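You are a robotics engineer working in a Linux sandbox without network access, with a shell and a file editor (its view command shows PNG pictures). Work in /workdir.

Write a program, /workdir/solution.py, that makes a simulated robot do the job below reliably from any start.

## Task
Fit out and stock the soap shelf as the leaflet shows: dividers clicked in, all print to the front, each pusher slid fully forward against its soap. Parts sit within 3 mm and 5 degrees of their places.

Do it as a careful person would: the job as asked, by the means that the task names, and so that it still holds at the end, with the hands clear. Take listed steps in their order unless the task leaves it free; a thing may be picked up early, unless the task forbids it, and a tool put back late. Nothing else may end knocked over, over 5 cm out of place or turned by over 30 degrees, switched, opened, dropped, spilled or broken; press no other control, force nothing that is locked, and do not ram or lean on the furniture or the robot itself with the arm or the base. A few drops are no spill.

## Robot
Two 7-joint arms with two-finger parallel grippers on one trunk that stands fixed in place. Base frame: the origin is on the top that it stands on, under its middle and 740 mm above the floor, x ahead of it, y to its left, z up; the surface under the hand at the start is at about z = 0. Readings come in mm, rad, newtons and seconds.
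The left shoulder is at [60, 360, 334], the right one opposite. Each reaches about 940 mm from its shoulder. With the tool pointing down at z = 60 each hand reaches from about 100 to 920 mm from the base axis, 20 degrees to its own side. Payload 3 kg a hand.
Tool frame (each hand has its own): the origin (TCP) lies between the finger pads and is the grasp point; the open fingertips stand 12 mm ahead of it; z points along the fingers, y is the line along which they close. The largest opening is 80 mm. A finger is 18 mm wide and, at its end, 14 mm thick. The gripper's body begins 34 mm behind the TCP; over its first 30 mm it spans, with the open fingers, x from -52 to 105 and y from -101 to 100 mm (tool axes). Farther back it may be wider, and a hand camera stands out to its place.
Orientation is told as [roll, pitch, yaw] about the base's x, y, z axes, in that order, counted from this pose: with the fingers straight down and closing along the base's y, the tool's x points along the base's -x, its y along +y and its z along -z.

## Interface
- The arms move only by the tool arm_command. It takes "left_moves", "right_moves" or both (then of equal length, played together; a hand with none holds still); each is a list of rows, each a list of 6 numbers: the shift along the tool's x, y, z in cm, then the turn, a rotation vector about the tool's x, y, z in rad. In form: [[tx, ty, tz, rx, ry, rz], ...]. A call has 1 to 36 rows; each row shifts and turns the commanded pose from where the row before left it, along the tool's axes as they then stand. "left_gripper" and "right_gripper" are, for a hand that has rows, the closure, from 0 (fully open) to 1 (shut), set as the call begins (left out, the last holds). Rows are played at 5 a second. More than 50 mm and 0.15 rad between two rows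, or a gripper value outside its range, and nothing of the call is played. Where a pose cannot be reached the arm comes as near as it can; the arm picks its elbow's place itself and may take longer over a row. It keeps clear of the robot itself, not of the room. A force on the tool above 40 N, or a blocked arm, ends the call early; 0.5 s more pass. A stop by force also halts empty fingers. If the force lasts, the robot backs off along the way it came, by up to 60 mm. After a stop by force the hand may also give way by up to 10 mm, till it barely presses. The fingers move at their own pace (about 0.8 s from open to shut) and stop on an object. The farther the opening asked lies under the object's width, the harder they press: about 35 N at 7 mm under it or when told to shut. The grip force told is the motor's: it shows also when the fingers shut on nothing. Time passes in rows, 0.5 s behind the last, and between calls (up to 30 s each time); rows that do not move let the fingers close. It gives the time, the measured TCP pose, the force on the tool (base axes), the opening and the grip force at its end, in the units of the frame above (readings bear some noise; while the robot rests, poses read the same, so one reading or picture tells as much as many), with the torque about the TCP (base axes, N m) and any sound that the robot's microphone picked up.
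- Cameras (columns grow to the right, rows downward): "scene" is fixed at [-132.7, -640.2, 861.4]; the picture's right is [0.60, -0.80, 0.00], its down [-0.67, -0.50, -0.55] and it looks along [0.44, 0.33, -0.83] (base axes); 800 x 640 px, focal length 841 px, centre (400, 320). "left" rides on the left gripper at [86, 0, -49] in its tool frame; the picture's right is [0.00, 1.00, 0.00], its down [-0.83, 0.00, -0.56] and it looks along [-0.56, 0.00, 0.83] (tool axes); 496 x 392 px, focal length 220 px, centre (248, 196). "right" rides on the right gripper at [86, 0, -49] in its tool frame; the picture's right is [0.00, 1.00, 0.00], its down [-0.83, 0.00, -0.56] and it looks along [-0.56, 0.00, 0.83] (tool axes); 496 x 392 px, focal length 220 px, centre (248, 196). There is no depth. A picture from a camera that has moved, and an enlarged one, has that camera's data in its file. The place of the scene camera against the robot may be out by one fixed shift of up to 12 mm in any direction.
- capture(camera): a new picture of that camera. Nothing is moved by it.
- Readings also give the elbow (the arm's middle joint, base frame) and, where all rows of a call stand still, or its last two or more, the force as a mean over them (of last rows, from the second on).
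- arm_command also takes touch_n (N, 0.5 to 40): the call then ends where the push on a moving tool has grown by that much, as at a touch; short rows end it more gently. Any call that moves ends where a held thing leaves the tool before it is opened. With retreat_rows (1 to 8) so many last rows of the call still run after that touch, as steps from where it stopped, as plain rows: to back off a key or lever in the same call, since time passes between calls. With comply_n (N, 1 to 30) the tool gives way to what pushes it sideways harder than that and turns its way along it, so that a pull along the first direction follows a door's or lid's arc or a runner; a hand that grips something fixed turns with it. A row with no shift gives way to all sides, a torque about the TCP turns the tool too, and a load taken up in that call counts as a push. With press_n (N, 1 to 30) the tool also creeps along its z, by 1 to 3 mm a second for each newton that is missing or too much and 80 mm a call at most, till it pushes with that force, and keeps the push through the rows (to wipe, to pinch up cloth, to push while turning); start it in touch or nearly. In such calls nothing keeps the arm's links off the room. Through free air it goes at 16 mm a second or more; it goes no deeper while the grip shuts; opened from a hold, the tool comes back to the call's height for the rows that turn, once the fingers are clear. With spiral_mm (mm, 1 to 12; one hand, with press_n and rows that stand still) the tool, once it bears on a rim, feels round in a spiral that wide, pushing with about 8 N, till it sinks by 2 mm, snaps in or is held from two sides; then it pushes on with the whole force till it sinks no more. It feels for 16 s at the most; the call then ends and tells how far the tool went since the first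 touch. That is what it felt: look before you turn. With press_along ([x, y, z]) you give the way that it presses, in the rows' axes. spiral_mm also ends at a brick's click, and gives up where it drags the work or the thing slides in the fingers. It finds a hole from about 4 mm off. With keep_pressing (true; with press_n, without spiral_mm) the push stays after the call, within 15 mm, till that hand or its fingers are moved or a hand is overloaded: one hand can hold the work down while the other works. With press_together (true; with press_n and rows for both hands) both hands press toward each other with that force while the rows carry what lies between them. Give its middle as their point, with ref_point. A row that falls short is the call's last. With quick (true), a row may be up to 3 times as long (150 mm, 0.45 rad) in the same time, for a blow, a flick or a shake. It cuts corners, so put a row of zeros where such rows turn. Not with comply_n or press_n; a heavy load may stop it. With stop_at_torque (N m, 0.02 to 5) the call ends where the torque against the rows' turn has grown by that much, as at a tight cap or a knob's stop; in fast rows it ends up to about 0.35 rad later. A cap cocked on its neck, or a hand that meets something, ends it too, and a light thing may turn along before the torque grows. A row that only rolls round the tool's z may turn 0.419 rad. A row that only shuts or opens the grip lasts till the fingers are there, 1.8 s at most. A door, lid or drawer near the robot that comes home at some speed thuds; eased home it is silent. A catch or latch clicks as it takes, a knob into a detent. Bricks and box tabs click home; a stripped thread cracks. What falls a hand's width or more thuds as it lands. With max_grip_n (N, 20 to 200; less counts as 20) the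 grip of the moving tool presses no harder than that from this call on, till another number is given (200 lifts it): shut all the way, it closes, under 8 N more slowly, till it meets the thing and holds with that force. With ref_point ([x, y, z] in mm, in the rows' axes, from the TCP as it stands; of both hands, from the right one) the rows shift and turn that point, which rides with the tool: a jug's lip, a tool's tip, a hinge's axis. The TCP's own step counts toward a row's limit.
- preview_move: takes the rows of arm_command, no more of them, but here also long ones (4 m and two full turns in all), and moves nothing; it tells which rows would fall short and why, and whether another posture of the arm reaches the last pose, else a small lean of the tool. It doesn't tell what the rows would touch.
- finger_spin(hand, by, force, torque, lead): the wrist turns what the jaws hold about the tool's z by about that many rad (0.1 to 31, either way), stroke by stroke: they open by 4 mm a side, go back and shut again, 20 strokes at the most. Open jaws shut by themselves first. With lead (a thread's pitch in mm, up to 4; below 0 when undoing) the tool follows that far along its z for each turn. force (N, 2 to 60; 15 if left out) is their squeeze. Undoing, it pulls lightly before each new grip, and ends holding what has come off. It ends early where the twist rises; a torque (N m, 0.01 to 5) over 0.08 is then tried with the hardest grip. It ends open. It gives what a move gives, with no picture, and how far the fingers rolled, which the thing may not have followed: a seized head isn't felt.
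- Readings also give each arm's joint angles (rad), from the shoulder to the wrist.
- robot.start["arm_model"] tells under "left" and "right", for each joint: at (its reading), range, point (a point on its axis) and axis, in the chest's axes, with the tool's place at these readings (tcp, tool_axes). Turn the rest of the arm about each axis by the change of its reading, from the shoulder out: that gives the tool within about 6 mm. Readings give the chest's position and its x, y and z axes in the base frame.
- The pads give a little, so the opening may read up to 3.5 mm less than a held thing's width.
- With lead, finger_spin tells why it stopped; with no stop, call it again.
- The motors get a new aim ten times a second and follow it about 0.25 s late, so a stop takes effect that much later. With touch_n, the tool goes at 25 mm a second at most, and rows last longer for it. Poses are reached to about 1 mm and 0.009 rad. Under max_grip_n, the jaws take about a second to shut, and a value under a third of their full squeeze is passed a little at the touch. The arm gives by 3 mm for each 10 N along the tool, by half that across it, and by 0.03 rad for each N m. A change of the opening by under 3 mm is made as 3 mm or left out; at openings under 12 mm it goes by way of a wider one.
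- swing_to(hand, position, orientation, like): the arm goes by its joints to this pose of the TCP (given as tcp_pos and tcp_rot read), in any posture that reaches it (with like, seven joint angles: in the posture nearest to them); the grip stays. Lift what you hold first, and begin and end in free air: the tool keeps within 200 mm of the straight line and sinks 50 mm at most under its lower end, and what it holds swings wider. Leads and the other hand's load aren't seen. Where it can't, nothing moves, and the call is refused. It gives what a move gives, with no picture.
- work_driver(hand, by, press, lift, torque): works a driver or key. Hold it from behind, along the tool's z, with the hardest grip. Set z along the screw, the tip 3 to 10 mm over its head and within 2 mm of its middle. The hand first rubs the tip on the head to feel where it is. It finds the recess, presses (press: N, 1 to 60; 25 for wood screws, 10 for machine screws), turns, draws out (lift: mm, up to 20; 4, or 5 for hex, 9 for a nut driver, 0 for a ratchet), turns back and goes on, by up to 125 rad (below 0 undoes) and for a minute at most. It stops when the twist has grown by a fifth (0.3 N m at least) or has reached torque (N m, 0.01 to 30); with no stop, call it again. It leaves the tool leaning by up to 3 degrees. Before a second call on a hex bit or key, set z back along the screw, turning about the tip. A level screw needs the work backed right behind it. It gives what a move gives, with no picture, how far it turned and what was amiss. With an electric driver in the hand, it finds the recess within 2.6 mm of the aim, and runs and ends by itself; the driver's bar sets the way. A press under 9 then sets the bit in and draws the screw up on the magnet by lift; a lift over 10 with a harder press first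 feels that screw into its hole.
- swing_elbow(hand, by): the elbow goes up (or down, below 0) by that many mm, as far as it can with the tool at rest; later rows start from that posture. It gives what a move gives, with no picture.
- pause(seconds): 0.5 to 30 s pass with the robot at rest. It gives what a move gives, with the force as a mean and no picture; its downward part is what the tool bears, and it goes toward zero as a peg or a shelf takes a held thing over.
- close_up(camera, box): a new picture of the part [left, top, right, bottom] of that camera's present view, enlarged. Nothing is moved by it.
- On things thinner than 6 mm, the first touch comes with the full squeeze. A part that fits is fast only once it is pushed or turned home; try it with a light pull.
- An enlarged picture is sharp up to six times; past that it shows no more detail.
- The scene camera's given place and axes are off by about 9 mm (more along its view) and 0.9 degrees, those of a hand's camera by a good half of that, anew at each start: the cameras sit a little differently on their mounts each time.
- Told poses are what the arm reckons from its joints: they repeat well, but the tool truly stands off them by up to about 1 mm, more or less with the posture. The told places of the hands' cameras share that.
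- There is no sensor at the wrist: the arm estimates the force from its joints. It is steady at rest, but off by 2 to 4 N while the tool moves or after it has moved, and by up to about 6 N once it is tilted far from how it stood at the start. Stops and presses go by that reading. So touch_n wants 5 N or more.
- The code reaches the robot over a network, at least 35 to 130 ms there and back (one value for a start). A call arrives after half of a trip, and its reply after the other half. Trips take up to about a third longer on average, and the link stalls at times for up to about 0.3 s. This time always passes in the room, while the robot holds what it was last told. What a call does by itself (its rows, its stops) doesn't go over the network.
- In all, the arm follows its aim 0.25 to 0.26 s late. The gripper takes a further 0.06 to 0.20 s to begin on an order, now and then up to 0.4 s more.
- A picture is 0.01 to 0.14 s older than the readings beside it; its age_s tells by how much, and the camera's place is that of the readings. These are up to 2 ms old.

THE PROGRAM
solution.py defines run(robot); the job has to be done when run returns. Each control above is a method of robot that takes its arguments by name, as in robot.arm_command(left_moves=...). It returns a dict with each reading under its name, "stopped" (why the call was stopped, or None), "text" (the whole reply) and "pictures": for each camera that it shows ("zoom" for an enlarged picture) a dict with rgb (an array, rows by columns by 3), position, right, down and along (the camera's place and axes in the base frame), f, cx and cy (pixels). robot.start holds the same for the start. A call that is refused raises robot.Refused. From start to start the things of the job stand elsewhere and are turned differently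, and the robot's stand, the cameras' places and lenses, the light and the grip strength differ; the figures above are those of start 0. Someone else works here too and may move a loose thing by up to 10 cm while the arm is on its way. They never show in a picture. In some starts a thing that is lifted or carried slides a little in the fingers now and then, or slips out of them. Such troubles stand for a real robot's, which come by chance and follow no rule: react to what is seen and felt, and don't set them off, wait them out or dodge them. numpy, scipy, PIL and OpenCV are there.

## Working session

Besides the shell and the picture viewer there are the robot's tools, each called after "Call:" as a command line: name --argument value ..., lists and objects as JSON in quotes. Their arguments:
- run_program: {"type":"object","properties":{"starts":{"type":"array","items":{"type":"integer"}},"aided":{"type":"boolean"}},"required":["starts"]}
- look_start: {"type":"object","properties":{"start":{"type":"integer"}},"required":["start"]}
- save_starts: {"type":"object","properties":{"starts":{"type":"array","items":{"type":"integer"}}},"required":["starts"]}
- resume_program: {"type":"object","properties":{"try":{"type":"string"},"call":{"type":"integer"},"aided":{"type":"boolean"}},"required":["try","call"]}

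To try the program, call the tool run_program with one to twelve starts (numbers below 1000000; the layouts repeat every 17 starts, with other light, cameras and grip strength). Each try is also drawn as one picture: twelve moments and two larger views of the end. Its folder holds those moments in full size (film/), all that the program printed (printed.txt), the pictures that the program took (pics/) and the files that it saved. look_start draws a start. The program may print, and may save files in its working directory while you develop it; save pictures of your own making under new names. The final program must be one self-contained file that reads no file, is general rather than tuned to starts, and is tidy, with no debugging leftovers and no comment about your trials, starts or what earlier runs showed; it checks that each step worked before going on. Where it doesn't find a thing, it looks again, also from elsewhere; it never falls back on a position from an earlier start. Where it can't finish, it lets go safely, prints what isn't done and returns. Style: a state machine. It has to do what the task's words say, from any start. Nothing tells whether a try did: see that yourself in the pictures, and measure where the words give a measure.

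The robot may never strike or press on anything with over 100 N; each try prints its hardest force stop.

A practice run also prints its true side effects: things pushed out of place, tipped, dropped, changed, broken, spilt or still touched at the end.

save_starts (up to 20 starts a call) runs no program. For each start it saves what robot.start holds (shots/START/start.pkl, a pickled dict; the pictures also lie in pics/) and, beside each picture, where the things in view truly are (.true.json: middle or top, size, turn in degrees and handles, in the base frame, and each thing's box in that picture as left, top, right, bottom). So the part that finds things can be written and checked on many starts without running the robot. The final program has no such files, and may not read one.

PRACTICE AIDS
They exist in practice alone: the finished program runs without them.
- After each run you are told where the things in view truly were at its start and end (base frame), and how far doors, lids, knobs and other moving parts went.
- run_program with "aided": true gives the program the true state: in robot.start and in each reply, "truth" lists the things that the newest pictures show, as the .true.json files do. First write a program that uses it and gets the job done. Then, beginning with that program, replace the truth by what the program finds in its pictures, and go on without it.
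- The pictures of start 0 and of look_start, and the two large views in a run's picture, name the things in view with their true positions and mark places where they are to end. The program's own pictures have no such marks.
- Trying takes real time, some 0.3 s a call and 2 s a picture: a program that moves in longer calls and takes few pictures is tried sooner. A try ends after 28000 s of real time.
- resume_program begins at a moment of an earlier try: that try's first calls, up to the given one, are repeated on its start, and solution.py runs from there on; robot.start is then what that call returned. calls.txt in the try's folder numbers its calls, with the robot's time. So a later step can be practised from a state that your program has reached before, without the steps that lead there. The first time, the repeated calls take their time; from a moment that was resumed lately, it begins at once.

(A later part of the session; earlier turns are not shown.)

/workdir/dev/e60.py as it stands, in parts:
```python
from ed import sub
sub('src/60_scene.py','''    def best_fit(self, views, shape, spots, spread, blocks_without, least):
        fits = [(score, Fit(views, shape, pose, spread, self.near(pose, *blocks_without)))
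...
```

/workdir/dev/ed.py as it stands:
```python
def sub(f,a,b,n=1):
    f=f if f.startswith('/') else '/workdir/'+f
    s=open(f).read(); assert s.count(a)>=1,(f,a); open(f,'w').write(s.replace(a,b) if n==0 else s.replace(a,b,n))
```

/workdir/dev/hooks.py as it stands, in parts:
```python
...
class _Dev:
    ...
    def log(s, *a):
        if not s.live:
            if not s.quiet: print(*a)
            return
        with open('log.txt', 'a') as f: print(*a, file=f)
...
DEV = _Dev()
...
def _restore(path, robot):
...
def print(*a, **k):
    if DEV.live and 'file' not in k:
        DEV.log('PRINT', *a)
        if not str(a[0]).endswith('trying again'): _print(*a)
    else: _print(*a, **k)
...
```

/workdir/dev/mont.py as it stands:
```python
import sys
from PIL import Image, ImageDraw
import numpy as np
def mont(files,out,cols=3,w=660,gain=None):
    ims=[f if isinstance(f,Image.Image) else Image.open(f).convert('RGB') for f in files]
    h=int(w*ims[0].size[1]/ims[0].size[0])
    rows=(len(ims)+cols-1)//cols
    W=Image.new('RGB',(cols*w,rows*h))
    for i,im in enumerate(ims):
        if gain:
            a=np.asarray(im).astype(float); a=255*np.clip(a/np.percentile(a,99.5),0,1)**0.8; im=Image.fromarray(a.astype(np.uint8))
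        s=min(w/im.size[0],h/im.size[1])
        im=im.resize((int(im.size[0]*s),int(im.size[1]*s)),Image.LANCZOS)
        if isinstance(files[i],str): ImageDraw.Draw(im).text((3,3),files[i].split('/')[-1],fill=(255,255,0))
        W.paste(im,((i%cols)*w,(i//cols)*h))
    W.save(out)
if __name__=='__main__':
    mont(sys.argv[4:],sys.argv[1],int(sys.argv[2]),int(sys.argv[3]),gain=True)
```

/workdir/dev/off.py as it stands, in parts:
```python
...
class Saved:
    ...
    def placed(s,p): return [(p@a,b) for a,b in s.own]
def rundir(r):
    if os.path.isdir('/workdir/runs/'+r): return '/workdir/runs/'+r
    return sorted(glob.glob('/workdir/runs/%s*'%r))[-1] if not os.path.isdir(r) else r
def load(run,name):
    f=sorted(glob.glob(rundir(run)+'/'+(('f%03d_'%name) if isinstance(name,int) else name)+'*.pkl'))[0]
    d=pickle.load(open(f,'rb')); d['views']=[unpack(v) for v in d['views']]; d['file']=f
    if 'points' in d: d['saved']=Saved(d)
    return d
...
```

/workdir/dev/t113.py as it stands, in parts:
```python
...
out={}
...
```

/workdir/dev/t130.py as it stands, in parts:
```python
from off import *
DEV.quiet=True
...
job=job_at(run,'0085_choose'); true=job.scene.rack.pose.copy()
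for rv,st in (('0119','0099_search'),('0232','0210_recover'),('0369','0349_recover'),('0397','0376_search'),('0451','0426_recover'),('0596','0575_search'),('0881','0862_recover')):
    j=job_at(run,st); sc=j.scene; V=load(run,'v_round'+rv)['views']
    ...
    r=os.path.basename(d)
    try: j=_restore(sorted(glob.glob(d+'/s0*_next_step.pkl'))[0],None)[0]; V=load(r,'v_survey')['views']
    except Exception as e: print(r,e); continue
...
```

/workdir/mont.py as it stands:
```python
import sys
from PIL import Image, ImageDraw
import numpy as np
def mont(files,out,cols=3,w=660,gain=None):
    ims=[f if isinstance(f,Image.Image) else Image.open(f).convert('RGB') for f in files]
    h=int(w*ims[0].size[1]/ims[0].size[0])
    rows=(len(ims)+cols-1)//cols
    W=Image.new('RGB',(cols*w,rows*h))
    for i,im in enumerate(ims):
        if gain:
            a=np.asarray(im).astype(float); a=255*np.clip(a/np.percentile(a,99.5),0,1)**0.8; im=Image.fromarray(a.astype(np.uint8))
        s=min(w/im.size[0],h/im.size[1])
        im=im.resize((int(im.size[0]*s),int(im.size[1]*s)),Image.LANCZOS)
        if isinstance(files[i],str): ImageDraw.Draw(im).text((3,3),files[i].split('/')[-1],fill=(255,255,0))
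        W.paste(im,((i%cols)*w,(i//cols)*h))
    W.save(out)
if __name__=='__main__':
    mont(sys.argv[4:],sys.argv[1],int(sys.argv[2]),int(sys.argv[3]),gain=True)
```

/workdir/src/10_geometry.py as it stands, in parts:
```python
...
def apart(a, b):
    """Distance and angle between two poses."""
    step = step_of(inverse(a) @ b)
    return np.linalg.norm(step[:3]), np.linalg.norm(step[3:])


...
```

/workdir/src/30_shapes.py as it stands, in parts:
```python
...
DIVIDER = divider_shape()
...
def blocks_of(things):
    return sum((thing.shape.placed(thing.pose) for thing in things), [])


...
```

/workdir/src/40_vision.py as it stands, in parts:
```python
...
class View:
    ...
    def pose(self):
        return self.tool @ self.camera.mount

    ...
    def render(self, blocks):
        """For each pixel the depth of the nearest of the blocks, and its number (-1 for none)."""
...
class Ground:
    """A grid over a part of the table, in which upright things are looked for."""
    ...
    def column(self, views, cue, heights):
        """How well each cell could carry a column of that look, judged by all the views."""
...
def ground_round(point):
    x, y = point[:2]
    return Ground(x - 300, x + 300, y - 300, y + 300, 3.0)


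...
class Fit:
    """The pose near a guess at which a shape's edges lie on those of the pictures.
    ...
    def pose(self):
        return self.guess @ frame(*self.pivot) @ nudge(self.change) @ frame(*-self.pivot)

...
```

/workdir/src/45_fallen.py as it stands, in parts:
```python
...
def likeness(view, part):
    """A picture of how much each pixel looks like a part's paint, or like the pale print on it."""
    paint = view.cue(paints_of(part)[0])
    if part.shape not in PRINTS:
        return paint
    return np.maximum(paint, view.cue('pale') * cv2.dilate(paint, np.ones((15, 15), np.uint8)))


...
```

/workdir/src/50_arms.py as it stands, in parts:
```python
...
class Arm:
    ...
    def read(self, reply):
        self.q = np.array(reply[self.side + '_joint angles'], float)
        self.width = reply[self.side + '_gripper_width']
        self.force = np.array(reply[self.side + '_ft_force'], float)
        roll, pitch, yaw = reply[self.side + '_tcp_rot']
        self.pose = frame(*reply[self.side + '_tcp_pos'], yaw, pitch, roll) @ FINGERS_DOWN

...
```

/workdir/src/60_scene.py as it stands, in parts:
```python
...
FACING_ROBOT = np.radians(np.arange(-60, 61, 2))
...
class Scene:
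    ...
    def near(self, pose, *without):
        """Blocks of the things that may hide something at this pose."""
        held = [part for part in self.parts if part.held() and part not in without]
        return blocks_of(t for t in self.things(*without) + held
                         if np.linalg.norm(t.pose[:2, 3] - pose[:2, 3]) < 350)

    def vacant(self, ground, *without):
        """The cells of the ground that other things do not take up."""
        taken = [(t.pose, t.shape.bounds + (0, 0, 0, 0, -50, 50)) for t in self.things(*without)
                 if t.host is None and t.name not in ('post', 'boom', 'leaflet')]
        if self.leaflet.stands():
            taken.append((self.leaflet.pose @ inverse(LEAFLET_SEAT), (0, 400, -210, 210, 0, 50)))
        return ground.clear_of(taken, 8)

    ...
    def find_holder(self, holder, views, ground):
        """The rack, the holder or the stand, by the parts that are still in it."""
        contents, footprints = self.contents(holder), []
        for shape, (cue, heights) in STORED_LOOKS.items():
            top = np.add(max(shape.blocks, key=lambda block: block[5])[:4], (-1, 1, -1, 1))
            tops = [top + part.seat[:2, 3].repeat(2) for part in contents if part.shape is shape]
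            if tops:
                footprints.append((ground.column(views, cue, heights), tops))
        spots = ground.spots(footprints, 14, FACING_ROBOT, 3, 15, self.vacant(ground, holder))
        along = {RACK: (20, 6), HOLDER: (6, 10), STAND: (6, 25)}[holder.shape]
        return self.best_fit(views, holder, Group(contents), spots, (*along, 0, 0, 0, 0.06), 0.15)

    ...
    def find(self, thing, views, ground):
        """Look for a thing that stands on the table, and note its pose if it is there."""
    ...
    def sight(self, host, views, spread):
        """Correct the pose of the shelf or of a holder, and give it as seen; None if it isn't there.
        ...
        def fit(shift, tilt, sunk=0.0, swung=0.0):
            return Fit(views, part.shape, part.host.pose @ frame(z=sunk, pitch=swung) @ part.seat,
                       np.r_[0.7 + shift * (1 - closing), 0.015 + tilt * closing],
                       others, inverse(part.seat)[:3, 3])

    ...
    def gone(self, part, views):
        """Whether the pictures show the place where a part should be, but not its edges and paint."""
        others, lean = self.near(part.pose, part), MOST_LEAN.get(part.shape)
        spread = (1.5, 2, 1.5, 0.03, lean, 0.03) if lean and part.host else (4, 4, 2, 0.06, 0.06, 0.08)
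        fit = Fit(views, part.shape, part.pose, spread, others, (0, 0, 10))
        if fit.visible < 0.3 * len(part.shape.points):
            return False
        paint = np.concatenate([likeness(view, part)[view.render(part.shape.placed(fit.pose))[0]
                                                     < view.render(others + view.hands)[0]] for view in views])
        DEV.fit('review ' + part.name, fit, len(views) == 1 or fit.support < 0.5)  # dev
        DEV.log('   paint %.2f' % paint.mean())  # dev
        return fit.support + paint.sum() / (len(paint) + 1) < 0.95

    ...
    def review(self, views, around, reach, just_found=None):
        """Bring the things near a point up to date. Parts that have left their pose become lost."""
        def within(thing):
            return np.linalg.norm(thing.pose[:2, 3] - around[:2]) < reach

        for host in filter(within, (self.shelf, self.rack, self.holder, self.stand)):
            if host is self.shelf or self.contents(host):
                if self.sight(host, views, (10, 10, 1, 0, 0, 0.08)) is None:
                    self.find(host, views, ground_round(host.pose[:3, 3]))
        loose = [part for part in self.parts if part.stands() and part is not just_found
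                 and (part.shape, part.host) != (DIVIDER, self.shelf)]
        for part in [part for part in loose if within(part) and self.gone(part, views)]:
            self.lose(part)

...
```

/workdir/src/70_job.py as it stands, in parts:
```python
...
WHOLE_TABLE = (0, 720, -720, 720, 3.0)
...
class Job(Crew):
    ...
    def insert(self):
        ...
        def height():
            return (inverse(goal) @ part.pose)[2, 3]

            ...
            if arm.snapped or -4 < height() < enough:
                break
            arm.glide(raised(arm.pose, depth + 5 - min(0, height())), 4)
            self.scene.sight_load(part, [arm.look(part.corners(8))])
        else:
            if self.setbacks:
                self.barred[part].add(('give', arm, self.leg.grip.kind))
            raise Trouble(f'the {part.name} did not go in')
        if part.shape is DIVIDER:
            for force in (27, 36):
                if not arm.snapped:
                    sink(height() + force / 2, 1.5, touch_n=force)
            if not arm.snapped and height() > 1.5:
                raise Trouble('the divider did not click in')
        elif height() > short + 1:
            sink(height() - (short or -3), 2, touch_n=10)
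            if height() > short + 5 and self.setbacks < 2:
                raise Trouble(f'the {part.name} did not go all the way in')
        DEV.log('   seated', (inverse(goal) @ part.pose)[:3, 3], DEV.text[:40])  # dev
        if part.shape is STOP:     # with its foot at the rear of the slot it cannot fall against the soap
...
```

```bash
cd /workdir/dev; sed -i 's/^from off import \*/from off import *\nfrom off import _restore/' t130.py; sed -i 's/^for rv,st in (/for rv,st in () and (/' t130.py; python3 t130.py; cd ..; grep -an -B3 -A14 "TROUBLE the sign is not where" runs/060_start433/log.txt runs/057_start427/log.txt | grep -av "swing\|paint" | cut -c1-200 | sed 's/runs.//; s/.log.txt//'
```

```text
060_start432 ['rack 0.90 n1755 [0. 0.]', 'holder 0.84 n1277 [0. 1.]', 'stand 0.94 n1363 [-2. -0.]']
060_start433 ['rack 0.77 n2520 [-1. -0.]', 'holder 0.75 n1822 [-0. -2.]', 'stand 0.83 n934 [-2.  1.]']
060_start434 ['rack 0.88 n2603 [-0.  0.]', 'holder 0.92 n2000 [ 1. -0.]', 'stand 0.43 n1078 [1. 1.]']
060_start435 ['rack 0.87 n2282 [1. 0.]', 'holder 0.94 n1872 [0. 1.]', 'stand 0.96 n1200 [-2.  1.]']
060_start436 ['rack 0.85 n2374 [-1. -0.]', 'holder 0.89 n1668 [ 0. -0.]', 'stand 0.90 n1128 [-2. -1.]']
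060_start437 ['rack 0.77 n1978 [-0.  1.]', 'holder 0.72 n1090 [-4. -4.]', 'stand 0.82 n1734 [-1. -0.]']
060_start438 ['rack 0.82 n3356 [-0. -0.]', 'holder 0.91 n1854 [0. 1.]', 'stand 0.88 n654 [-2. -0.]']
060_start439 ['rack 0.84 n3350 [-0. -0.]', 'holder 0.94 n1824 [0. 1.]', 'stand 0.94 n1352 [-1.  1.]']
060_start440 ['rack 0.88 n2951 [-0. -0.]', 'holder 0.94 n1695 [0. 1.]', 'stand 0.86 n836 [-2.  0.]']
060_start441 ['rack 0.73 n3355 [-1.  0.]', 'holder 0.89 n1774 [0. 0.]', 'stand 0.88 n757 [-2.  0.]']
060_start446 ['rack 0.92 n2144 [-0.  0.]', 'holder 0.92 n1099 [0. 0.]', 'stand 0.92 n1635 [-2. -1.]']
060_start448 ['rack 0.78 n2771 [-2.  0.]', 'holder 0.85 n988 [ 1. -0.]', 'stand 0.85 n1301 [-2. -1.]']
057_start420 ['rack 0.78 n1938 [-0.  0.]', 'holder 0.89 n1274 [ 0. -1.]', 'stand 0.88 n1588 [-2. -0.]']
057_start421 ['rack 0.68 n3162 [-0.  1.]', 'holder 0.79 n1856 [3. 1.]', 'stand 0.60 n630 [-3. -0.]']
057_start422 ['rack 0.76 n3243 [-0. -0.]', 'holder 0.84 n1853 [1. 1.]', 'stand 0.83 n1413 [-0. -0.]']
057_start423 ['rack 0.79 n3169 [-1. -0.]', 'holder 0.87 n1693 [-0.  0.]', 'stand 0.85 n839 [-2.  0.]']
057_start424 ['rack 0.82 n3559 [-1. -0.]', 'holder 0.93 n1765 [-0. -0.]', 'stand 0.90 n828 [-2.  2.]']
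057_start425 ['rack 0.85 n1686 [-0.  1.]', 'holder 0.79 n1331 [-0. -1.]', 'stand 0.89 n1809 [-2.  2.]']
057_start426 ['rack 0.75 n2824 [-1.  0.]', 'holder 0.75 n1806 [ 1. -2.]', 'stand 0.75 n1263 [-2.  2.]']
057_start427 ['rack 0.76 n2997 [-1.  1.]', 'holder 0.84 n1386 [1. 0.]', 'stand 0.93 n1386 [-2.  1.]']
057_start428 ['rack 0.86 n1856 [-0.  2.]', 'holder 0.86 n1278 [0. 1.]', 'stand 0.91 n1097 [-2.  0.]']
057_start429 ['rack 0.77 n2243 [0. 0.]', 'holder 0.80 n1179 [1. 1.]', 'stand 0.85 n1646 [-2. -1.]']
057_start430 ['rack 0.82 n2702 [ 1. -0.]', 'holder 0.80 n1854 [-0. -1.]', 'stand 0.85 n708 [-2. -0.]']
057_start431 ['rack 0.76 n3308 [-4.  0.]', 'holder 0.82 n906 [ 1. -1.]', 'stand 0.33 n1464 [-1.  2.]']
060_start433-704-  plan sign [468. 195.] sign cost 0.6 [('left', 'Z/X o21 l0 a0', 0, 121), ('left', 'Z/X o21 l0 a0', 0, 113)]
060_start433-705-== approach  call 685 t=989 real=747
060_start433-706-   fit 124 stand sup 0.28 n 215 d [2.22 8.37 0.04] [  0.    0.  -29.6]
060_start433:707:TROUBLE the sign is not where it was
060_start433-708-PRINT the sign is not where it was; trying again
060_start433-709-== recover  call 692 t=1001 real=751
060_start433-716-   fit 125 stand sup 0.45 n 915 d [ 1.45 -2.37  0.32] [  0.   -0.  -23.2]
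060_start433-717-   candidates [(0.34, 0.69, array([504., 254.])), (0.29, 0.69, array([504., 254.])), (0.28, 0.69, array([504., 254.]))]
060_start433-718-  found stand (array([503.6, 254.4,   0. ]), -32.7)
060_start433-719-   fit 126 review rose soap sup 0.80 n 450 d [-0.08 -0.94  0.55] [-13.2   8.2   5.7]
060_start433-721-   fit 127 review sign sup 0.82 n 2027 d [ 1.47 -0.04  0.95] [-0.2 -9.8 -2.7]
--
057_start427-730-   fit 132 stand sup 0.23 n 216 d [ 0.83 -8.83  0.  ] [ 0.   0.  51.9]
057_start427:731:TROUBLE the sign is not where it was
057_start427-732-PRINT the sign is not where it was; trying again
057_start427-733-== recover  call 706 t=1070 real=846
057_start427-738-   fit 133 stand sup 0.33 n 1037 d [-5.99 -8.98  0.12] [  0.   -0.  -67.1]
057_start427-739-   candidates [(0.32, 0.65, array([416., 103.])), (0.27, 0.65, array([416., 103.])), (0.26, 0.65, array([416., 103.]))]
057_start427-740-  found stand (array([416.4, 102.7,   0. ]), -32.4)
057_start427-741-   fit 134 review rose soap sup 0.87 n 408 d [ 2.09 -1.6   0.53] [-7.4 -9.2  7.7]
057_start427-743-   fit 135 review sign sup 0.78 n 2014 d [1.67 0.07 1.12] [  1.8 -13.1  -1.9]
057_start427-745-== next_step  call 722 t=1093 real=859
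```

```bash
cd /workdir/dev; cat > t131.py <<'E'
from off import *
from off import _restore
DEV.quiet=True
for d in sorted(glob.glob('/workdir/runs/060*'))+sorted(glob.glob('/workdir/runs/057*')):
    r=os.path.basename(d)
    try:
        f=sorted(glob.glob(d+'/s*_gauge.pkl'))[0]; n=os.path.basename(f)[1:5]
        j=_restore(f,None)[0]; V=load(r,'v_round'+n)['views']
    except Exception as e: print(r,e); continue
    sc=j.scene; out=[]
    for p in sorted([p for p in sc.parts if p.shape is DIVIDER],key=lambda p:p.seat[1,3]):
        others=sc.near(p.pose,p)
        f=Fit(V,p.shape,p.pose,(2,2,2,.02,.02,.02),others,(0,0,10))
        paint = np.concatenate([likeness(view, p)[view.render(p.shape.placed(f.pose))[0] < view.render(others + view.hands)[0]] for view in V])
        out.append('%.2f/%.2f n%d dz%.1f'%(f.support,paint.mean(),f.visible,f.change[2]))
    print(r,len(V),len(DIVIDER.points),out)
E
python3 t131.py; grep -ah -A1 "review divider" ../runs/0[45]*/log.txt ../runs/060*/log.txt | grep -a "sup\|paint" | awk '/sup/{s=$6;n=$8} /paint/{printf "%s/%s/%s ", s,$2,n} END{print ""}' | cut -c1-2500
```

```text
060_start432 4 514 ['0.91/0.87 n960 dz-0.3', '0.85/0.66 n664 dz-0.1', '0.87/0.60 n645 dz0.0', '0.88/0.85 n977 dz-0.1']
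060_start433 4 514 ['0.84/0.82 n959 dz1.0', '0.87/0.58 n662 dz1.1', '0.88/0.56 n645 dz0.9', '0.81/0.68 n973 dz0.6']
060_start434 4 514 ['0.51/0.56 n976 dz-0.9', '0.87/0.53 n643 dz0.7', '0.86/0.47 n662 dz0.7', '0.85/0.57 n956 dz0.6']
060_start435 4 514 ['0.93/0.76 n955 dz-0.0', '0.90/0.51 n650 dz0.1', '0.85/0.47 n662 dz0.4', '0.92/0.68 n988 dz0.5']
060_start436 4 514 ['0.89/0.87 n957 dz0.4', '0.82/0.62 n661 dz0.6', '0.83/0.53 n646 dz0.5', '0.91/0.79 n974 dz0.5']
060_start437 4 514 ['0.71/0.83 n962 dz-0.8', '0.76/0.60 n668 dz-0.3', '0.76/0.50 n657 dz0.0', '0.63/0.72 n978 dz-0.2']
060_start438 4 514 ['0.90/0.78 n955 dz0.7', '0.88/0.51 n650 dz0.7', '0.86/0.43 n660 dz0.5', '0.93/0.58 n989 dz0.3']
060_start439 4 514 ['0.79/0.80 n955 dz-0.0', '0.85/0.59 n654 dz0.7', '0.80/0.58 n663 dz0.7', '0.81/0.75 n990 dz0.5']
060_start440 4 514 ['0.87/0.78 n962 dz0.1', '0.86/0.50 n660 dz0.2', '0.81/0.50 n659 dz0.3', '0.84/0.76 n963 dz0.1']
060_start441 4 514 ['0.75/0.80 n976 dz-0.3', '0.84/0.56 n651 dz0.4', '0.80/0.52 n668 dz0.4', '0.74/0.64 n961 dz0.2']
060_start446 4 514 ['0.92/0.78 n996 dz0.7', '0.81/0.58 n673 dz1.0', '0.84/0.62 n671 dz1.0', '0.90/0.85 n976 dz0.9']
060_start448 4 514 ['0.92/0.84 n988 dz-0.1', '0.85/0.68 n671 dz0.3', '0.84/0.63 n669 dz0.5', '0.83/0.85 n975 dz0.4']
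057_start420 4 514 ['0.90/0.83 n963 dz0.3', '0.82/0.60 n676 dz0.3', '0.86/0.54 n657 dz0.3', '0.90/0.79 n980 dz-0.0']
057_start421 4 514 ['0.67/0.80 n964 dz0.0', '0.68/0.56 n666 dz0.6', '0.68/0.53 n677 dz0.7', '0.72/0.73 n933 dz0.1']
057_start422 list index out of range
057_start423 4 514 ['0.90/0.80 n964 dz0.6', '0.84/0.58 n660 dz0.8', '0.85/0.53 n661 dz1.0', '0.89/0.81 n963 dz1.2']
057_start424 4 514 ['0.87/0.79 n976 dz0.4', '0.84/0.51 n643 dz0.5', '0.90/0.46 n663 dz0.6', '0.85/0.60 n959 dz0.4']
057_start425 4 514 ['0.94/0.88 n959 dz-0.8', '0.88/0.68 n666 dz-0.4', '0.92/0.65 n646 dz-0.3', '0.89/0.82 n975 dz-0.6']
057_start426 4 514 ['0.79/0.86 n959 dz0.2', '0.79/0.66 n662 dz0.5', '0.87/0.66 n648 dz0.3', '0.83/0.85 n974 dz0.3']
057_start427 4 514 ['0.81/0.78 n958 dz0.4', '0.77/0.55 n663 dz0.4', '0.84/0.52 n645 dz0.3', '0.80/0.82 n977 dz-0.3']
057_start428 4 514 ['0.92/0.86 n954 dz0.4', '0.84/0.67 n656 dz0.5', '0.87/0.63 n637 dz0.4', '0.94/0.81 n972 dz-0.0']
057_start429 4 514 ['0.90/0.80 n994 dz1.2', '0.82/0.64 n672 dz1.0', '0.88/0.63 n669 dz1.0', '0.83/0.85 n974 dz0.9']
057_start430 4 514 ['0.91/0.78 n976 dz0.3', '0.89/0.49 n646 dz0.6', '0.86/0.44 n664 dz0.4', '0.87/0.59 n958 dz0.5']
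057_start431 4 514 ['0.81/0.81 n991 dz-0.7', '0.71/0.61 n679 dz0.1', '0.83/0.61 n679 dz0.4', '0.90/0.86 n978 dz0.3']
0.82/0.96/604 0.87/0.94/658 0.96/0.92/1298 0.94/0.98/1422 0.89/0.70/1348 0.91/0.70/1311 0.93/0.76/1289 0.96/0.83/1341 0.92/0.85/1290 0.92/0.88/1349 0.54/0.93/1176 0.57/0.59/1309 0.54/0.59/1310 0.55/0.55/1294 0.56/0.56/1294 0.57/0.59/1310 0.53/0.56/1293 0.54/0.56/1309 0.55/0.56/1293 0.56/0.55/1293 0.54/0.57/1293 0.56/0.57/1293 0.54/0.57/1293 0.56/0.58/1294 0.55/0.58/1293 0.55/0.56/1294 0.55/0.55/1293 0.56/0.58/1309 0.54/0.57/1293 0.55/0.56/1293 0.54/0.55/1293 0.57/0.55/1294 0.55/0.59/1293 0.54/0.56/1293 0.53/0.56/1310 0.55/0.59/1309 0.56/0.56/1293 0.57/0.57/1293 0.54/0.58/1310 0.82/0.76/922 0.94/0.78/918 0.94/0.82/819 0.94/0.70/1042 0.58/0.79/1075 0.70/0.80/1084 0.64/0.80/1080 0.65/0.76/1086 0.67/0.78/1066 0.70/0.77/1060 0.70/0.70/881 0.92/0.85/1337 0.88/0.86/1328 0.88/0.85/1307 0.95/0.88/1262 0.97/0.71/1304 0.94/0.67/1282 0.91/0.85/1286 0.49/0.95/1180 0.72/0.82/1338 0.92/0.73/1353 0.44/0.68/1322 0.46/0.96/1318 0.78/0.84/1289 0.46/0.95/1202 0.79/0.85/1289 0.40/0.67/1348 0.48/0.90/1345 0.73/0.85/500 0.88/0.99/1412 0.78/0.90/509 0.91/0.99/1419 0.64/0.84/536 0.89/0.99/1438 0.71/0.93/464 0.91/0.99/1307 0.71/0.81/537 0.64/0.67/709 0.90/0.99/1512 0.86/0.99/1512 0.87/0.99/1591 0.91/0.99/1587 0.89/0.99/1523 
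```

```bash
cd /workdir/dev; sed -n 118,175p ../src/30_shapes.py; python3 - <<'E'
s=open('t131.py').read()
s=s.replace("others=sc.near(p.pose,p)","others=sc.near(p.pose,p)+[(sc.shelf.pose,(-130,130,-130,130,0,36))]").replace("(2,2,2,.02,.02,.02)","(4, 4, 2, 0.06, 0.06, 0.08)")
open('t131.py','w').write(s)
E
python3 t131.py
```

```text
    for y in LANE_Y.values():
        edges += opening(STOP_X, y, 4.3, 45.1, RAIL_Z) + opening(TICKET_X, y, 4.0, 53.5, STRIP_Z)
    return Shape(blocks, edges, 2.5)


def divider_shape():
    pegs = [(x - 7, x + 7, -6, 6, 0, 19) for x in (-83, 83)]
    edges = outline(-82, 82, -1.5, 1.5, 52)[0::2] + sum((block_edges(*p) for p in pegs), [])
    edges += [((x, y, 19), (x, y, 44)) for x in (-90, 90) for y in (-1.5, 1.5)]
    return Shape([(-90, 90, -1.5, 1.5, 15, 52), (-72, 72, -1.5, 1.5, 2, 16)] + pegs, edges, 1.5)


def plate_shape(width, height):
    """A plate with softened edges. Seen edge-on, only its corners tell where it is: they count most."""
    side, ends = width / 2 - 0.3, (0.3, height - 0.3)
    rims = [edge for edge in block_edges(-1.5, 1.5, -side, side, *ends) if edge[0][0] == edge[1][0]]
    corners = [((-0.8, y, z), (0.8, y, z)) for y in (-side, side) for z in ends]
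    return Shape([(-1.5, 1.5, -width / 2, width / 2, 0, height)], rims + 5 * corners, 1.0)


def sign_shape():
    stem, bar = (-1.5, 1.5, -22, 22, 0, 103), (-1.5, 1.5, -100, 100, 103, 155)
    return Shape([stem, bar])


SHELF = shelf_shape()
DIVIDER = divider_shape()
SIGN = sign_shape()
STOP = plate_shape(44, 46)
TICKET = plate_shape(52, 33)
BOX = Shape([(-16, 16, -29, 29, 0, 88)], block_edges(-15.75, 15.75, -28.75, 28.75, 0.25, 87.75))
PUSHER = Shape([(0, 3.7, -19.8, 19.8, 0, 69.5), (3.7, 19, -5.8, 5.8, 0, 61.5)])
HOLDER = Shape([(-115, 115, -36, 36, 0, 16)])
RACK = Shape([(-95, -72, -70, 70, 0, 12), (72, 95, -70, 70, 0, 12), (-72, 72, -70, 70, 0, STORED_Z)])
STAND = Shape([(-30, 30, -50, 50, 0, 30)])
LEAFLET = Shape([(0, 4, -210, 210, 0, 297)], spacing=6.0)
LEAFLET_SEAT = frame(z=8, pitch=np.radians(30))
POST = Shape([(-46, 46, -46, 46, 0, 85), (-120, 78, -29, 29, 85, 105)])
BOOM = Shape([(-20, 20, -20, 20, 0, 1100)], spacing=500)
ARM_BASE = Shape([(-154, 66, -88, 88, 0, 70), (-100, 58, -58, 58, 70, 140),
                  (-56, 56, -56, 56, 140, 240)])
HAND_GUARD = np.array([(0, 78, -57, 34), (0, -78, -57, 34), (92, 0, -69, 26),     # the balls that the robot
                       (2, 0, -62, 64), (0, 58, -114, 46), (0, -58, -114, 46)])   # keeps off its own body


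@functools.lru_cache(maxsize=200)
def hand_shape(width, camera=True):
    blocks = [(-21, 21, -101, 101, -58, -34), (-32, 32, -101, 101, -100, -58),
              (-52, -28, -17, 17, -86, -44)]
    if camera:
        blocks += [(75, 111, -24, 24, -88, -47.5), (30, 76, -14, 14, -88, -62)]
    for side in (1, -1):
        blocks.append((-9, 9, *sorted(side * (width / 2 + np.array([0, 14]))), -12, 12))
        blocks.append((-12, 12, *sorted(side * (width / 2 + np.array([3, 26]))), -34, -12))
    return Shape(blocks, spacing=50.0)


def hand_balls(width):
060_start432 4 514 ['0.94/0.88 n762 dz-0.3', '0.84/0.72 n506 dz-0.1', '0.92/0.68 n495 dz0.1', '0.81/0.78 n781 dz1.0']
060_start433 4 514 ['0.90/0.84 n763 dz1.2', '0.86/0.62 n504 dz1.0', '0.83/0.65 n494 dz0.8', '0.82/0.72 n777 dz0.6']
060_start434 4 514 ['0.56/0.57 n780 dz-0.6', '0.90/0.58 n493 dz0.7', '0.95/0.54 n504 dz0.7', '0.89/0.60 n760 dz0.5']
060_start435 4 514 ['0.97/0.75 n750 dz-0.0', '0.90/0.56 n480 dz0.1', '0.90/0.52 n490 dz0.3', '0.84/0.64 n761 dz1.5']
060_start436 4 514 ['0.94/0.88 n762 dz0.3', '0.84/0.66 n503 dz0.5', '0.84/0.58 n495 dz0.5', '0.78/0.72 n778 dz1.5']
060_start437 4 514 ['0.70/0.80 n766 dz-0.2', '0.84/0.66 n512 dz-0.4', '0.77/0.57 n505 dz-0.4', '0.75/0.76 n782 dz-0.2']
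060_start438 4 514 ['0.96/0.81 n751 dz0.7', '0.93/0.57 n480 dz0.7', '0.89/0.52 n488 dz0.5', '0.97/0.66 n762 dz0.3']
060_start439 4 514 ['0.88/0.81 n750 dz-0.0', '0.90/0.64 n484 dz0.5', '0.88/0.65 n492 dz0.6', '0.75/0.69 n763 dz1.2']
060_start440 4 514 ['0.91/0.80 n762 dz0.0', '0.88/0.55 n494 dz0.2', '0.86/0.59 n493 dz0.2', '0.79/0.71 n763 dz1.0']
060_start441 4 514 ['0.84/0.84 n780 dz-0.7', '0.83/0.62 n501 dz0.4', '0.80/0.61 n510 dz0.3', '0.76/0.66 n766 dz-0.2']
060_start446 4 514 ['0.83/0.68 n767 dz0.1', '0.80/0.61 n509 dz1.0', '0.90/0.64 n510 dz1.0', '0.79/0.77 n779 dz2.0']
060_start448 4 514 ['0.93/0.87 n763 dz-0.3', '0.86/0.73 n506 dz0.3', '0.89/0.70 n507 dz0.5', '0.79/0.80 n779 dz1.5']
057_start420 4 514 ['0.92/0.83 n767 dz0.3', '0.86/0.64 n518 dz0.6', '0.91/0.59 n507 dz0.3', '0.80/0.74 n784 dz0.6']
057_start421 4 514 ['0.67/0.80 n760 dz-0.5', '0.63/0.60 n495 dz0.9', '0.64/0.60 n505 dz0.9', '0.81/0.77 n711 dz-0.2']
057_start422 list index out of range
057_start423 4 514 ['0.93/0.82 n764 dz0.5', '0.86/0.65 n494 dz0.8', '0.93/0.60 n495 dz1.0', '0.77/0.74 n763 dz1.1']
057_start424 4 514 ['0.91/0.81 n779 dz0.5', '0.88/0.57 n493 dz0.6', '0.92/0.53 n505 dz0.6', '0.87/0.63 n762 dz0.4']
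057_start425 4 514 ['0.97/0.89 n763 dz-0.8', '0.84/0.73 n508 dz-0.3', '0.96/0.72 n496 dz-0.3', '0.79/0.77 n779 dz0.1']
057_start426 4 514 ['0.79/0.88 n764 dz-0.3', '0.86/0.70 n506 dz0.5', '0.89/0.73 n497 dz0.4', '0.76/0.79 n778 dz0.8']
057_start427 4 514 ['0.82/0.79 n762 dz0.4', '0.86/0.61 n505 dz0.4', '0.85/0.60 n495 dz0.3', '0.75/0.76 n781 dz-0.4']
057_start428 4 514 ['0.95/0.87 n758 dz-0.1', '0.87/0.71 n498 dz0.5', '0.92/0.70 n487 dz0.7', '0.83/0.77 n777 dz0.6']
057_start429 4 514 ['0.93/0.84 n765 dz1.1', '0.89/0.69 n507 dz1.1', '0.92/0.68 n507 dz1.0', '0.70/0.77 n779 dz0.6']
057_start430 4 514 ['0.96/0.81 n780 dz0.2', '0.91/0.58 n495 dz0.5', '0.88/0.51 n506 dz0.5', '0.80/0.60 n762 dz0.8']
057_start431 4 514 ['0.85/0.83 n766 dz-0.5', '0.83/0.64 n514 dz0.2', '0.83/0.64 n516 dz0.6', '0.92/0.86 n782 dz-0.0']
```

```bash
cd /workdir; python3 - <<'E'
import glob,os,re,collections
c=collections.Counter()
for d in sorted(glob.glob('runs/0[4-6]*')):
    if not os.path.exists(d+'/log.txt'): continue
    L=open(d+'/log.txt',errors='ignore').read().split('\n')
    last=None;snap=False;start=0
    for i,l in enumerate(L):
        if l.startswith('== insert'): snap=False;start=i
        if 'snap' in l: snap=True
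        if l.startswith('   touched'): last=l.split()[1]
        if l.startswith('   seated') and last=='divider':
            c[snap]+=1
            if not snap: print(d,i,l[:100])
print(c)
E
grep -n "snapped" src/*.py | head; sed -n 1,60p src/65_plans.py | head -5; grep -n "class Place" -A32 src/*.py | cut -d- -f3- | head -60
```

```text
Counter({True: 461})
src/50_arms.py:169:        self.snapped = False
src/50_arms.py:183:        self.snapped |= 'snap' in reply['text']
src/70_job.py:376:        enough, arm.snapped = max(short + 1, depth - 5), False
src/70_job.py:387:            if arm.snapped or -4 < height() < enough:
src/70_job.py:397:                if not arm.snapped:
src/70_job.py:399:            if not arm.snapped and height() > 1.5:


# ------------------------------------------------------------------- the leaflet and the grips

class Place:
src/65_plans.py:5:class Place:
    """Where the leaflet wants a part: its seat in the shelf, and the height at which it enters."""

    def __init__(self, name, shape, x, y, z, rim, flavour=None):
        self.name, self.shape, self.flavour = name, shape, flavour
        self.seat, self.rim, self.part = frame(x, y, z), rim, None

    def takes(self, part):
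        return (part.shape, part.flavour) == (self.shape, self.flavour)

    def fill(self, part, shelf):
        self.part, part.seat, part.host = part, self.seat, shelf

    def filled(self):
        return self.part is not None and self.part.seat is self.seat


def leaflet_steps():
    """The places in the leaflet's order. Within one list the order is free."""
    def boxes(x, which):
        return [Place(f'{which} {f} soap', BOX, x, y, RUNNER_Z, 64, f) for f, y in LANE_Y.items()]

    def tickets(*flavours):
        return [Place(f'{f} ticket', TICKET, TICKET_X, LANE_Y[f], SEAT_Z, STRIP_Z, f)
                for f in flavours]

    return [[Place('divider', DIVIDER, 0, y, SEAT_Z, RAIL_Z) for y in DIVIDER_Y],
            [Place('front stop', STOP, STOP_X, y, SEAT_Z, RAIL_Z) for y in LANE_Y.values()],
            boxes(LANE_FRONT + 20, 'first'), boxes(LANE_FRONT + 76, 'second'),
            [Place(f'{f} pusher', PUSHER, LANE_FRONT + 64, y, RUNNER_Z, None, f)
             for f, y in LANE_Y.items()],
            tickets('rose', 'ocean'), tickets('lemon'),
            [Place('sign', SIGN, SIGN_X, 0, SEAT_Z, RAIL_Z)]]
```

```bash
cd /workdir; python3 - <<'E'
import glob,pickle,collections
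c=collections.Counter()
for f in sorted(glob.glob('runs/0[4-6]*/end_truth.pkl')):
    T=pickle.load(open(f,'rb'))
    for t in T:
        if 'divider' in t['name'] and 'centre' in t and 'rack' not in t['name']: c[(round(float(t['centre'][2]),1),t['tilt'])]+=1
print(sorted(c.items()))
print([t for t in T if 'divider' in t['name']][0])
E
sed -n 150,311p src/50_arms.py
```

```text
[((6.0, 0), 1), ((13.0, 113), 1), ((14.0, 120), 1), ((30.0, 0), 6), ((38.0, 0), 366), ((368.0, 20), 1)]
{'name': 'divider', 'centre': [300.0, -101.0, 38.0], 'size': [12.0, 180.0, 52.0], 'yaw': -90.0, 'tilt': 0, 'foot_top_z': [12.0, 64.0]}
                    edge = (way[-1], after[way[-1]])
                    if edge not in known:
                        known[edge] = passable(*stones[list(edge)])
                    if not known[edge]:
                        length[edge] = length[edge[::-1]] = 0
                        break
                    way.append(edge[1])
                else:
                    return stones[way]
        return None


class Arm:
    """One arm with its hand and camera: its last readings and its plain moves."""

    def __init__(self, robot, side):
        self.robot, self.side = robot, side
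        self.chain, self.camera = Chain(robot.start, side), Camera(robot.start['pictures'][side])
        self.other = self.load = self.grip = None
        self.snapped = False
        self.read(robot.start)
        self.outward = 1 if side == 'left' else -1

    def read(self, reply):
        self.q = np.array(reply[self.side + '_joint angles'], float)
        self.width = reply[self.side + '_gripper_width']
        self.force = np.array(reply[self.side + '_ft_force'], float)
        roll, pitch, yaw = reply[self.side + '_tcp_rot']
        self.pose = frame(*reply[self.side + '_tcp_pos'], yaw, pitch, roll) @ FINGERS_DOWN

    def heed(self, reply):
        """Take in a reply, and make sure that the hands still hold what they held."""
        stopped = reply['stopped']
        self.snapped |= 'snap' in reply['text']
        DEV.reply(self, reply)  # dev
        if 'left the tool' in reply['text']:
            reply = self.robot.pause(seconds=1.5)
        for arm in (self, self.other):
            arm.read(reply)
        for arm in (self, self.other):
            if arm.has_lost_load():
                raise Trouble(f'the {arm.load.name} has slipped out of the {arm.side} hand')
        return stopped

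    def has_lost_load(self):
        return self.load is not None and self.width < max(0.4 * self.grip.width, self.grip.width - 5)

    def balls(self, width=None, shape=None, seat=None):
        """The hand and what it holds as balls in the tool frame: as now, or as planned."""
        if width is None:
            width = self.width
            shape, seat = (self.load.shape, self.load.seat) if self.load else (None, None)
        if shape is None:
            return hand_balls(width)
        held = shape.balls()
        return np.r_[hand_balls(width), np.c_[apply(seat, held[:, :3]), held[:, 3]]]

    def rest_for(self, pose):
        """The nearest resting posture that leaves the other hand room above a pose."""
        busy = [(*pose[:2, 3], z) for z in (150, 250, 350, 450)]
        centres, radii = self.chain.balls(RESTS, hand_balls(0))
        radii[2] += SHOULDER_MARGIN
        room = (np.linalg.norm(centres[:, :, None] - busy, axis=3).min(2) - radii).min(1)
        return RESTS[(np.minimum(room, 170) - 5 * abs(RESTS - self.q).max(1)).argmax()]

    def command(self, rows, **options):
        return self.heed(self.robot.arm_command(**{self.side + '_moves': rows}, **options))

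    def glide(self, target, pace=30.0, **options):
        """Move the tool straight to a pose, by so many mm a row. Tells why it stopped, if so."""
        distance, angle = apart(self.pose, target)
        count = min(34, int(max(distance / pace, angle / 0.1)) + 1)
        rows = rows_through([between(self.pose, target, k / count) for k in range(count + 1)])
        stopped = self.command(rows + [STILL] * 2, **options)
        DEV.glide(self, target, stopped, options)  # dev
        return stopped

    def move(self, target, pace=30.0):
        """Glide through free air."""
        for _ in range(2):
            if self.glide(target, pace):
                break
            if apart(self.pose, target)[0] < 4:
                return
        raise Trouble(f'the {self.side} hand did not get where it should')

    def ease(self, target):
        """Creep up to a pose, so as to stop neither short of it nor beyond."""
        way = unit(target[:3, 3] - self.pose[:3, 3])
        aim = frame(*-0.4 * way) @ target
        for _ in range(6):
            if self.glide(aim, 0.6, touch_n=7) or (self.pose[:3, 3] - aim[:3, 3]) @ way > -0.1:
                break

    def can_follow(self, path):
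        moves = {self.side + '_moves': rows_through([self.pose, *path])}
        text = self.robot.preview_move(**moves)['text']
        if 'every row is in reach' not in text: DEV.log('   preview', text[:200])  # dev
        return 'every row is in reach' in text

    def jaws(self, width, force=200):
        closure = float(np.clip(1 - width / 80, 0, 1))
        self.command([STILL] * 7, max_grip_n=force, **{self.side + '_gripper': closure})

    def swing(self, q, pose):
        angles = np.array(angles_of(pose @ FINGERS_DOWN))
        stopped = self.heed(self.robot.swing_to(hand=self.side, position=pose[:3, 3].tolist(),
                                                orientation=angles.tolist(), like=q.tolist()))
        DEV.swing(self, q, pose, stopped)  # dev
        if stopped:
            raise Trouble(f'the {self.side} arm was stopped on its way')

    def astray(self, q):
        """Whether some link is far from where that posture has it."""
        here, there = self.chain.balls(np.array([self.q, q]), hand_balls(0))[0][:, 4:]
        return np.linalg.norm(here - there, axis=1).max() > 45

    def travel(self, things, goal, pose):
        """Swing to a posture, round the things, in hops short enough to keep to the route."""
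        space, refused = Space(self, things, self.balls()), []
        for _ in range(6):
            way = space.route(self.q, goal, refused)
            if way is None:
                return False
            hops = [q for a, b in zip(way, way[1:])
                    for q in np.linspace(a, b, int(abs(b - a).max() / 0.9) + 2)[1:]]
            for q in hops:
                halfway = (self.q + q) / 2
                try:
                    self.swing(q, pose if q is hops[-1] else self.chain.tool_pose(q))
                except self.robot.Refused as why:
                    DEV.refused(self, space, why, q)  # dev
                    refused.append(halfway)
                    break
                if self.astray(q):
                    break
            else:
                return True
        return False

    def look(self, points=None, box=None):
        """A picture of the hand's camera: whole, or enlarged to some points or a box."""
        if points is not None:
            box = self.camera.window(self.pose, points)
        if box is None or box[2] - box[0] > 0.9 * self.camera.size[0]:
            picture = self.robot.capture(camera=self.side)['pictures'][self.side]
        else:
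            picture = self.robot.close_up(camera=self.side, box=box)['pictures']['zoom']
        in_the_way = hand_shape(self.width, camera=False).placed(self.pose) + self.other.blocks()
        return View(picture, self.camera, self.pose[:3, 3], in_the_way)

    def blocks(self):
        centres, radii = self.chain.balls(self.q[None], np.zeros((0, 4)))
        links = [(frame(*c), 0.85 * r * np.tile((-1, 1), 3)) for c, r in zip(centres[0], radii)]
        return links + hand_shape(self.width).placed(self.pose)

    def look_widely(self):
        """The whole view, as four enlarged pictures that overlap a little."""
        width, height = self.camera.size
        w, h = int(0.53 * width), int(0.53 * height)
        return [self.look(box=[int(x), int(y), int(x + w), int(y + h)])
                for x in (0, width - w) for y in (0, height - h)]
```

```bash
cd /workdir/dev; python3 - <<'E'
from ed import sub
sub('src/60_scene.py','''        contents, footprints = self.contents(holder), []
''','''        contents, vacant, footprints = self.contents(holder), self.vacant(ground, holder), []
''')
sub('src/60_scene.py','''footprints.append((ground.column(views, cue, heights), tops))
        spots = ground.spots(footprints, 14, FACING_ROBOT, 3, 15, self.vacant(ground, holder))''','''footprints.append((ground.column(views, cue, heights) * vacant, tops))
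        spots = ground.spots(footprints, 14, FACING_ROBOT, 3, 15, vacant)''')
sub('src/60_scene.py','''        """Whether the pictures show the place where a part should be, but not its edges and paint."""
''','''        """Whether the pictures show the place where a part should be, but not its edges and paint.

        A divider that has toppled leaves its paint there, so only its edges count.
        """
''')
sub('src/60_scene.py','''        paint = np.concatenate([likeness''','''        if part.shape is DIVIDER:
            DEV.fit('review ' + part.name, fit)  # dev
            return fit.support < 0.6
        paint = np.concatenate([likeness''')
sub('src/60_scene.py','''        for host in filter(within, (self.shelf, self.rack, self.holder, self.stand)):
            if host is self.shelf or self.contents(host):
                if self.sight(host, views, (10, 10, 1, 0, 0, 0.08)) is None:
                    self.find(host, views, ground_round(host.pose[:3, 3]))
''','''        for host in filter(within, (self.shelf, self.rack, self.holder, self.stand)):
            contents = self.contents(host)
            if (contents or host is self.shelf) and self.sight(host, views, (10, 10, 1, 0, 0, 0.08)) is None:
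                others = self.near(host.pose, host) + blocks_of(contents)
                DEV.fit('body ' + host.name, Fit(views, host.shape, host.pose, (4, 4, 1, 0, 0, 0.03), others))  # dev
                if Fit(views, host.shape, host.pose, (4, 4, 1, 0, 0, 0.03), others).support < 0.62:
                    self.find(host, views, ground_round(host.pose[:3, 3]))
''')
sub('src/70_job.py','''            if not arm.snapped and height() > 1.5:
''','''            if not arm.snapped:
''')
E
cat > t132.py <<'E'
from off import *
from off import _restore
DEV.quiet=True
for d in sorted(glob.glob('/workdir/runs/%s*'%sys.argv[1])):
    r=os.path.basename(d)
    try: j=_restore(sorted(glob.glob(d+'/s0*_next_step.pkl'))[0],None)[0]; V=load(r,'v_survey')['views']
    except Exception as e: print(r,e); continue
    sc=j.scene; out=[]
    H=(sc.stand,sc.rack,sc.holder); old=[h.pose.copy() for h in H]
    for t in (*H,*sc.boxes): t.seat=None
    for h,o in zip(H,old):
        ok=sc.find(h,V,Ground(*WHOLE_TABLE))
        out.append('%s %s'%(h.name,np.round(apart(o,h.pose),2) if ok else None))
    print(r,out)
E
export OMP_NUM_THREADS=1 OPENBLAS_NUM_THREADS=1; python3 t132.py 060 > /tmp/a.txt & python3 t132.py 057; wait; cat /tmp/a.txt; cat res.sh
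```

```text
057_start420 ['stand [0. 0.]', 'rack [0. 0.]', 'holder [0. 0.]']
057_start421 ['stand [0.69 0.  ]', 'rack [0. 0.]', 'holder [0. 0.]']
057_start422 ['stand [0. 0.]', 'rack [0. 0.]', 'holder [0. 0.]']
057_start423 ['stand [0. 0.]', 'rack [0. 0.]', 'holder [0. 0.]']
057_start424 ['stand [0. 0.]', 'rack [0. 0.]', 'holder [0. 0.]']
057_start425 ['stand [0. 0.]', 'rack [0. 0.]', 'holder [0. 0.]']
057_start426 ['stand [0. 0.]', 'rack [0. 0.]', 'holder [0. 0.]']
057_start427 ['stand [0. 0.]', 'rack [0. 0.]', 'holder [0. 0.]']
057_start428 ['stand [0. 0.]', 'rack [0. 0.]', 'holder [0. 0.]']
057_start429 ['stand [0. 0.]', 'rack [0. 0.]', 'holder [0. 0.]']
057_start430 ['stand [0. 0.]', 'rack [0. 0.]', 'holder [0. 0.]']
057_start431 ['stand [0. 0.]', 'rack [0. 0.]', 'holder [0. 0.]']
060_start432 ['stand [0. 0.]', 'rack [0. 0.]', 'holder [0. 0.]']
060_start433 ['stand [0. 0.]', 'rack [0. 0.]', 'holder [0. 0.]']
060_start434 ['stand [0. 0.]', 'rack [0. 0.]', 'holder [0. 0.]']
060_start435 ['stand [0. 0.]', 'rack [0. 0.]', 'holder [0. 0.]']
060_start436 ['stand [0. 0.]', 'rack [0. 0.]', 'holder [0. 0.]']
060_start437 ['stand [0. 0.]', 'rack [0. 0.]', 'holder [0. 0.]']
060_start438 ['stand [0. 0.]', 'rack [0. 0.]', 'holder [0. 0.]']
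060_start439 ['stand [0.12 0.  ]', 'rack [0. 0.]', 'holder [0. 0.]']
060_start440 ['stand [0. 0.]', 'rack [0. 0.]', 'holder [0. 0.]']
060_start441 ['stand [0. 0.]', 'rack [0. 0.]', 'holder [0. 0.]']
060_start446 ['stand [0. 0.]', 'rack [0. 0.]', 'holder [0. 0.]']
060_start448 ['stand [0. 0.]', 'rack [0. 0.]', 'holder [0. 0.]']
#!/bin/bash
# res.sh RUN STATE [nth from end] : prints snapshot and call number
d=/workdir/runs/$1; n=${3:-1}
line=$(grep -n "^== $2 " $d/log.txt | tail -$n | head -1); ln=${line%%:*}; c=$(echo "$line" | sed 's/.*call \([0-9]*\).*/\1/')
r=$(head -$ln $d/log.txt | grep -c '^refused')
printf "%s/s%04d_%s.pkl call %d\n" $d $c $2 $((c-r))
```

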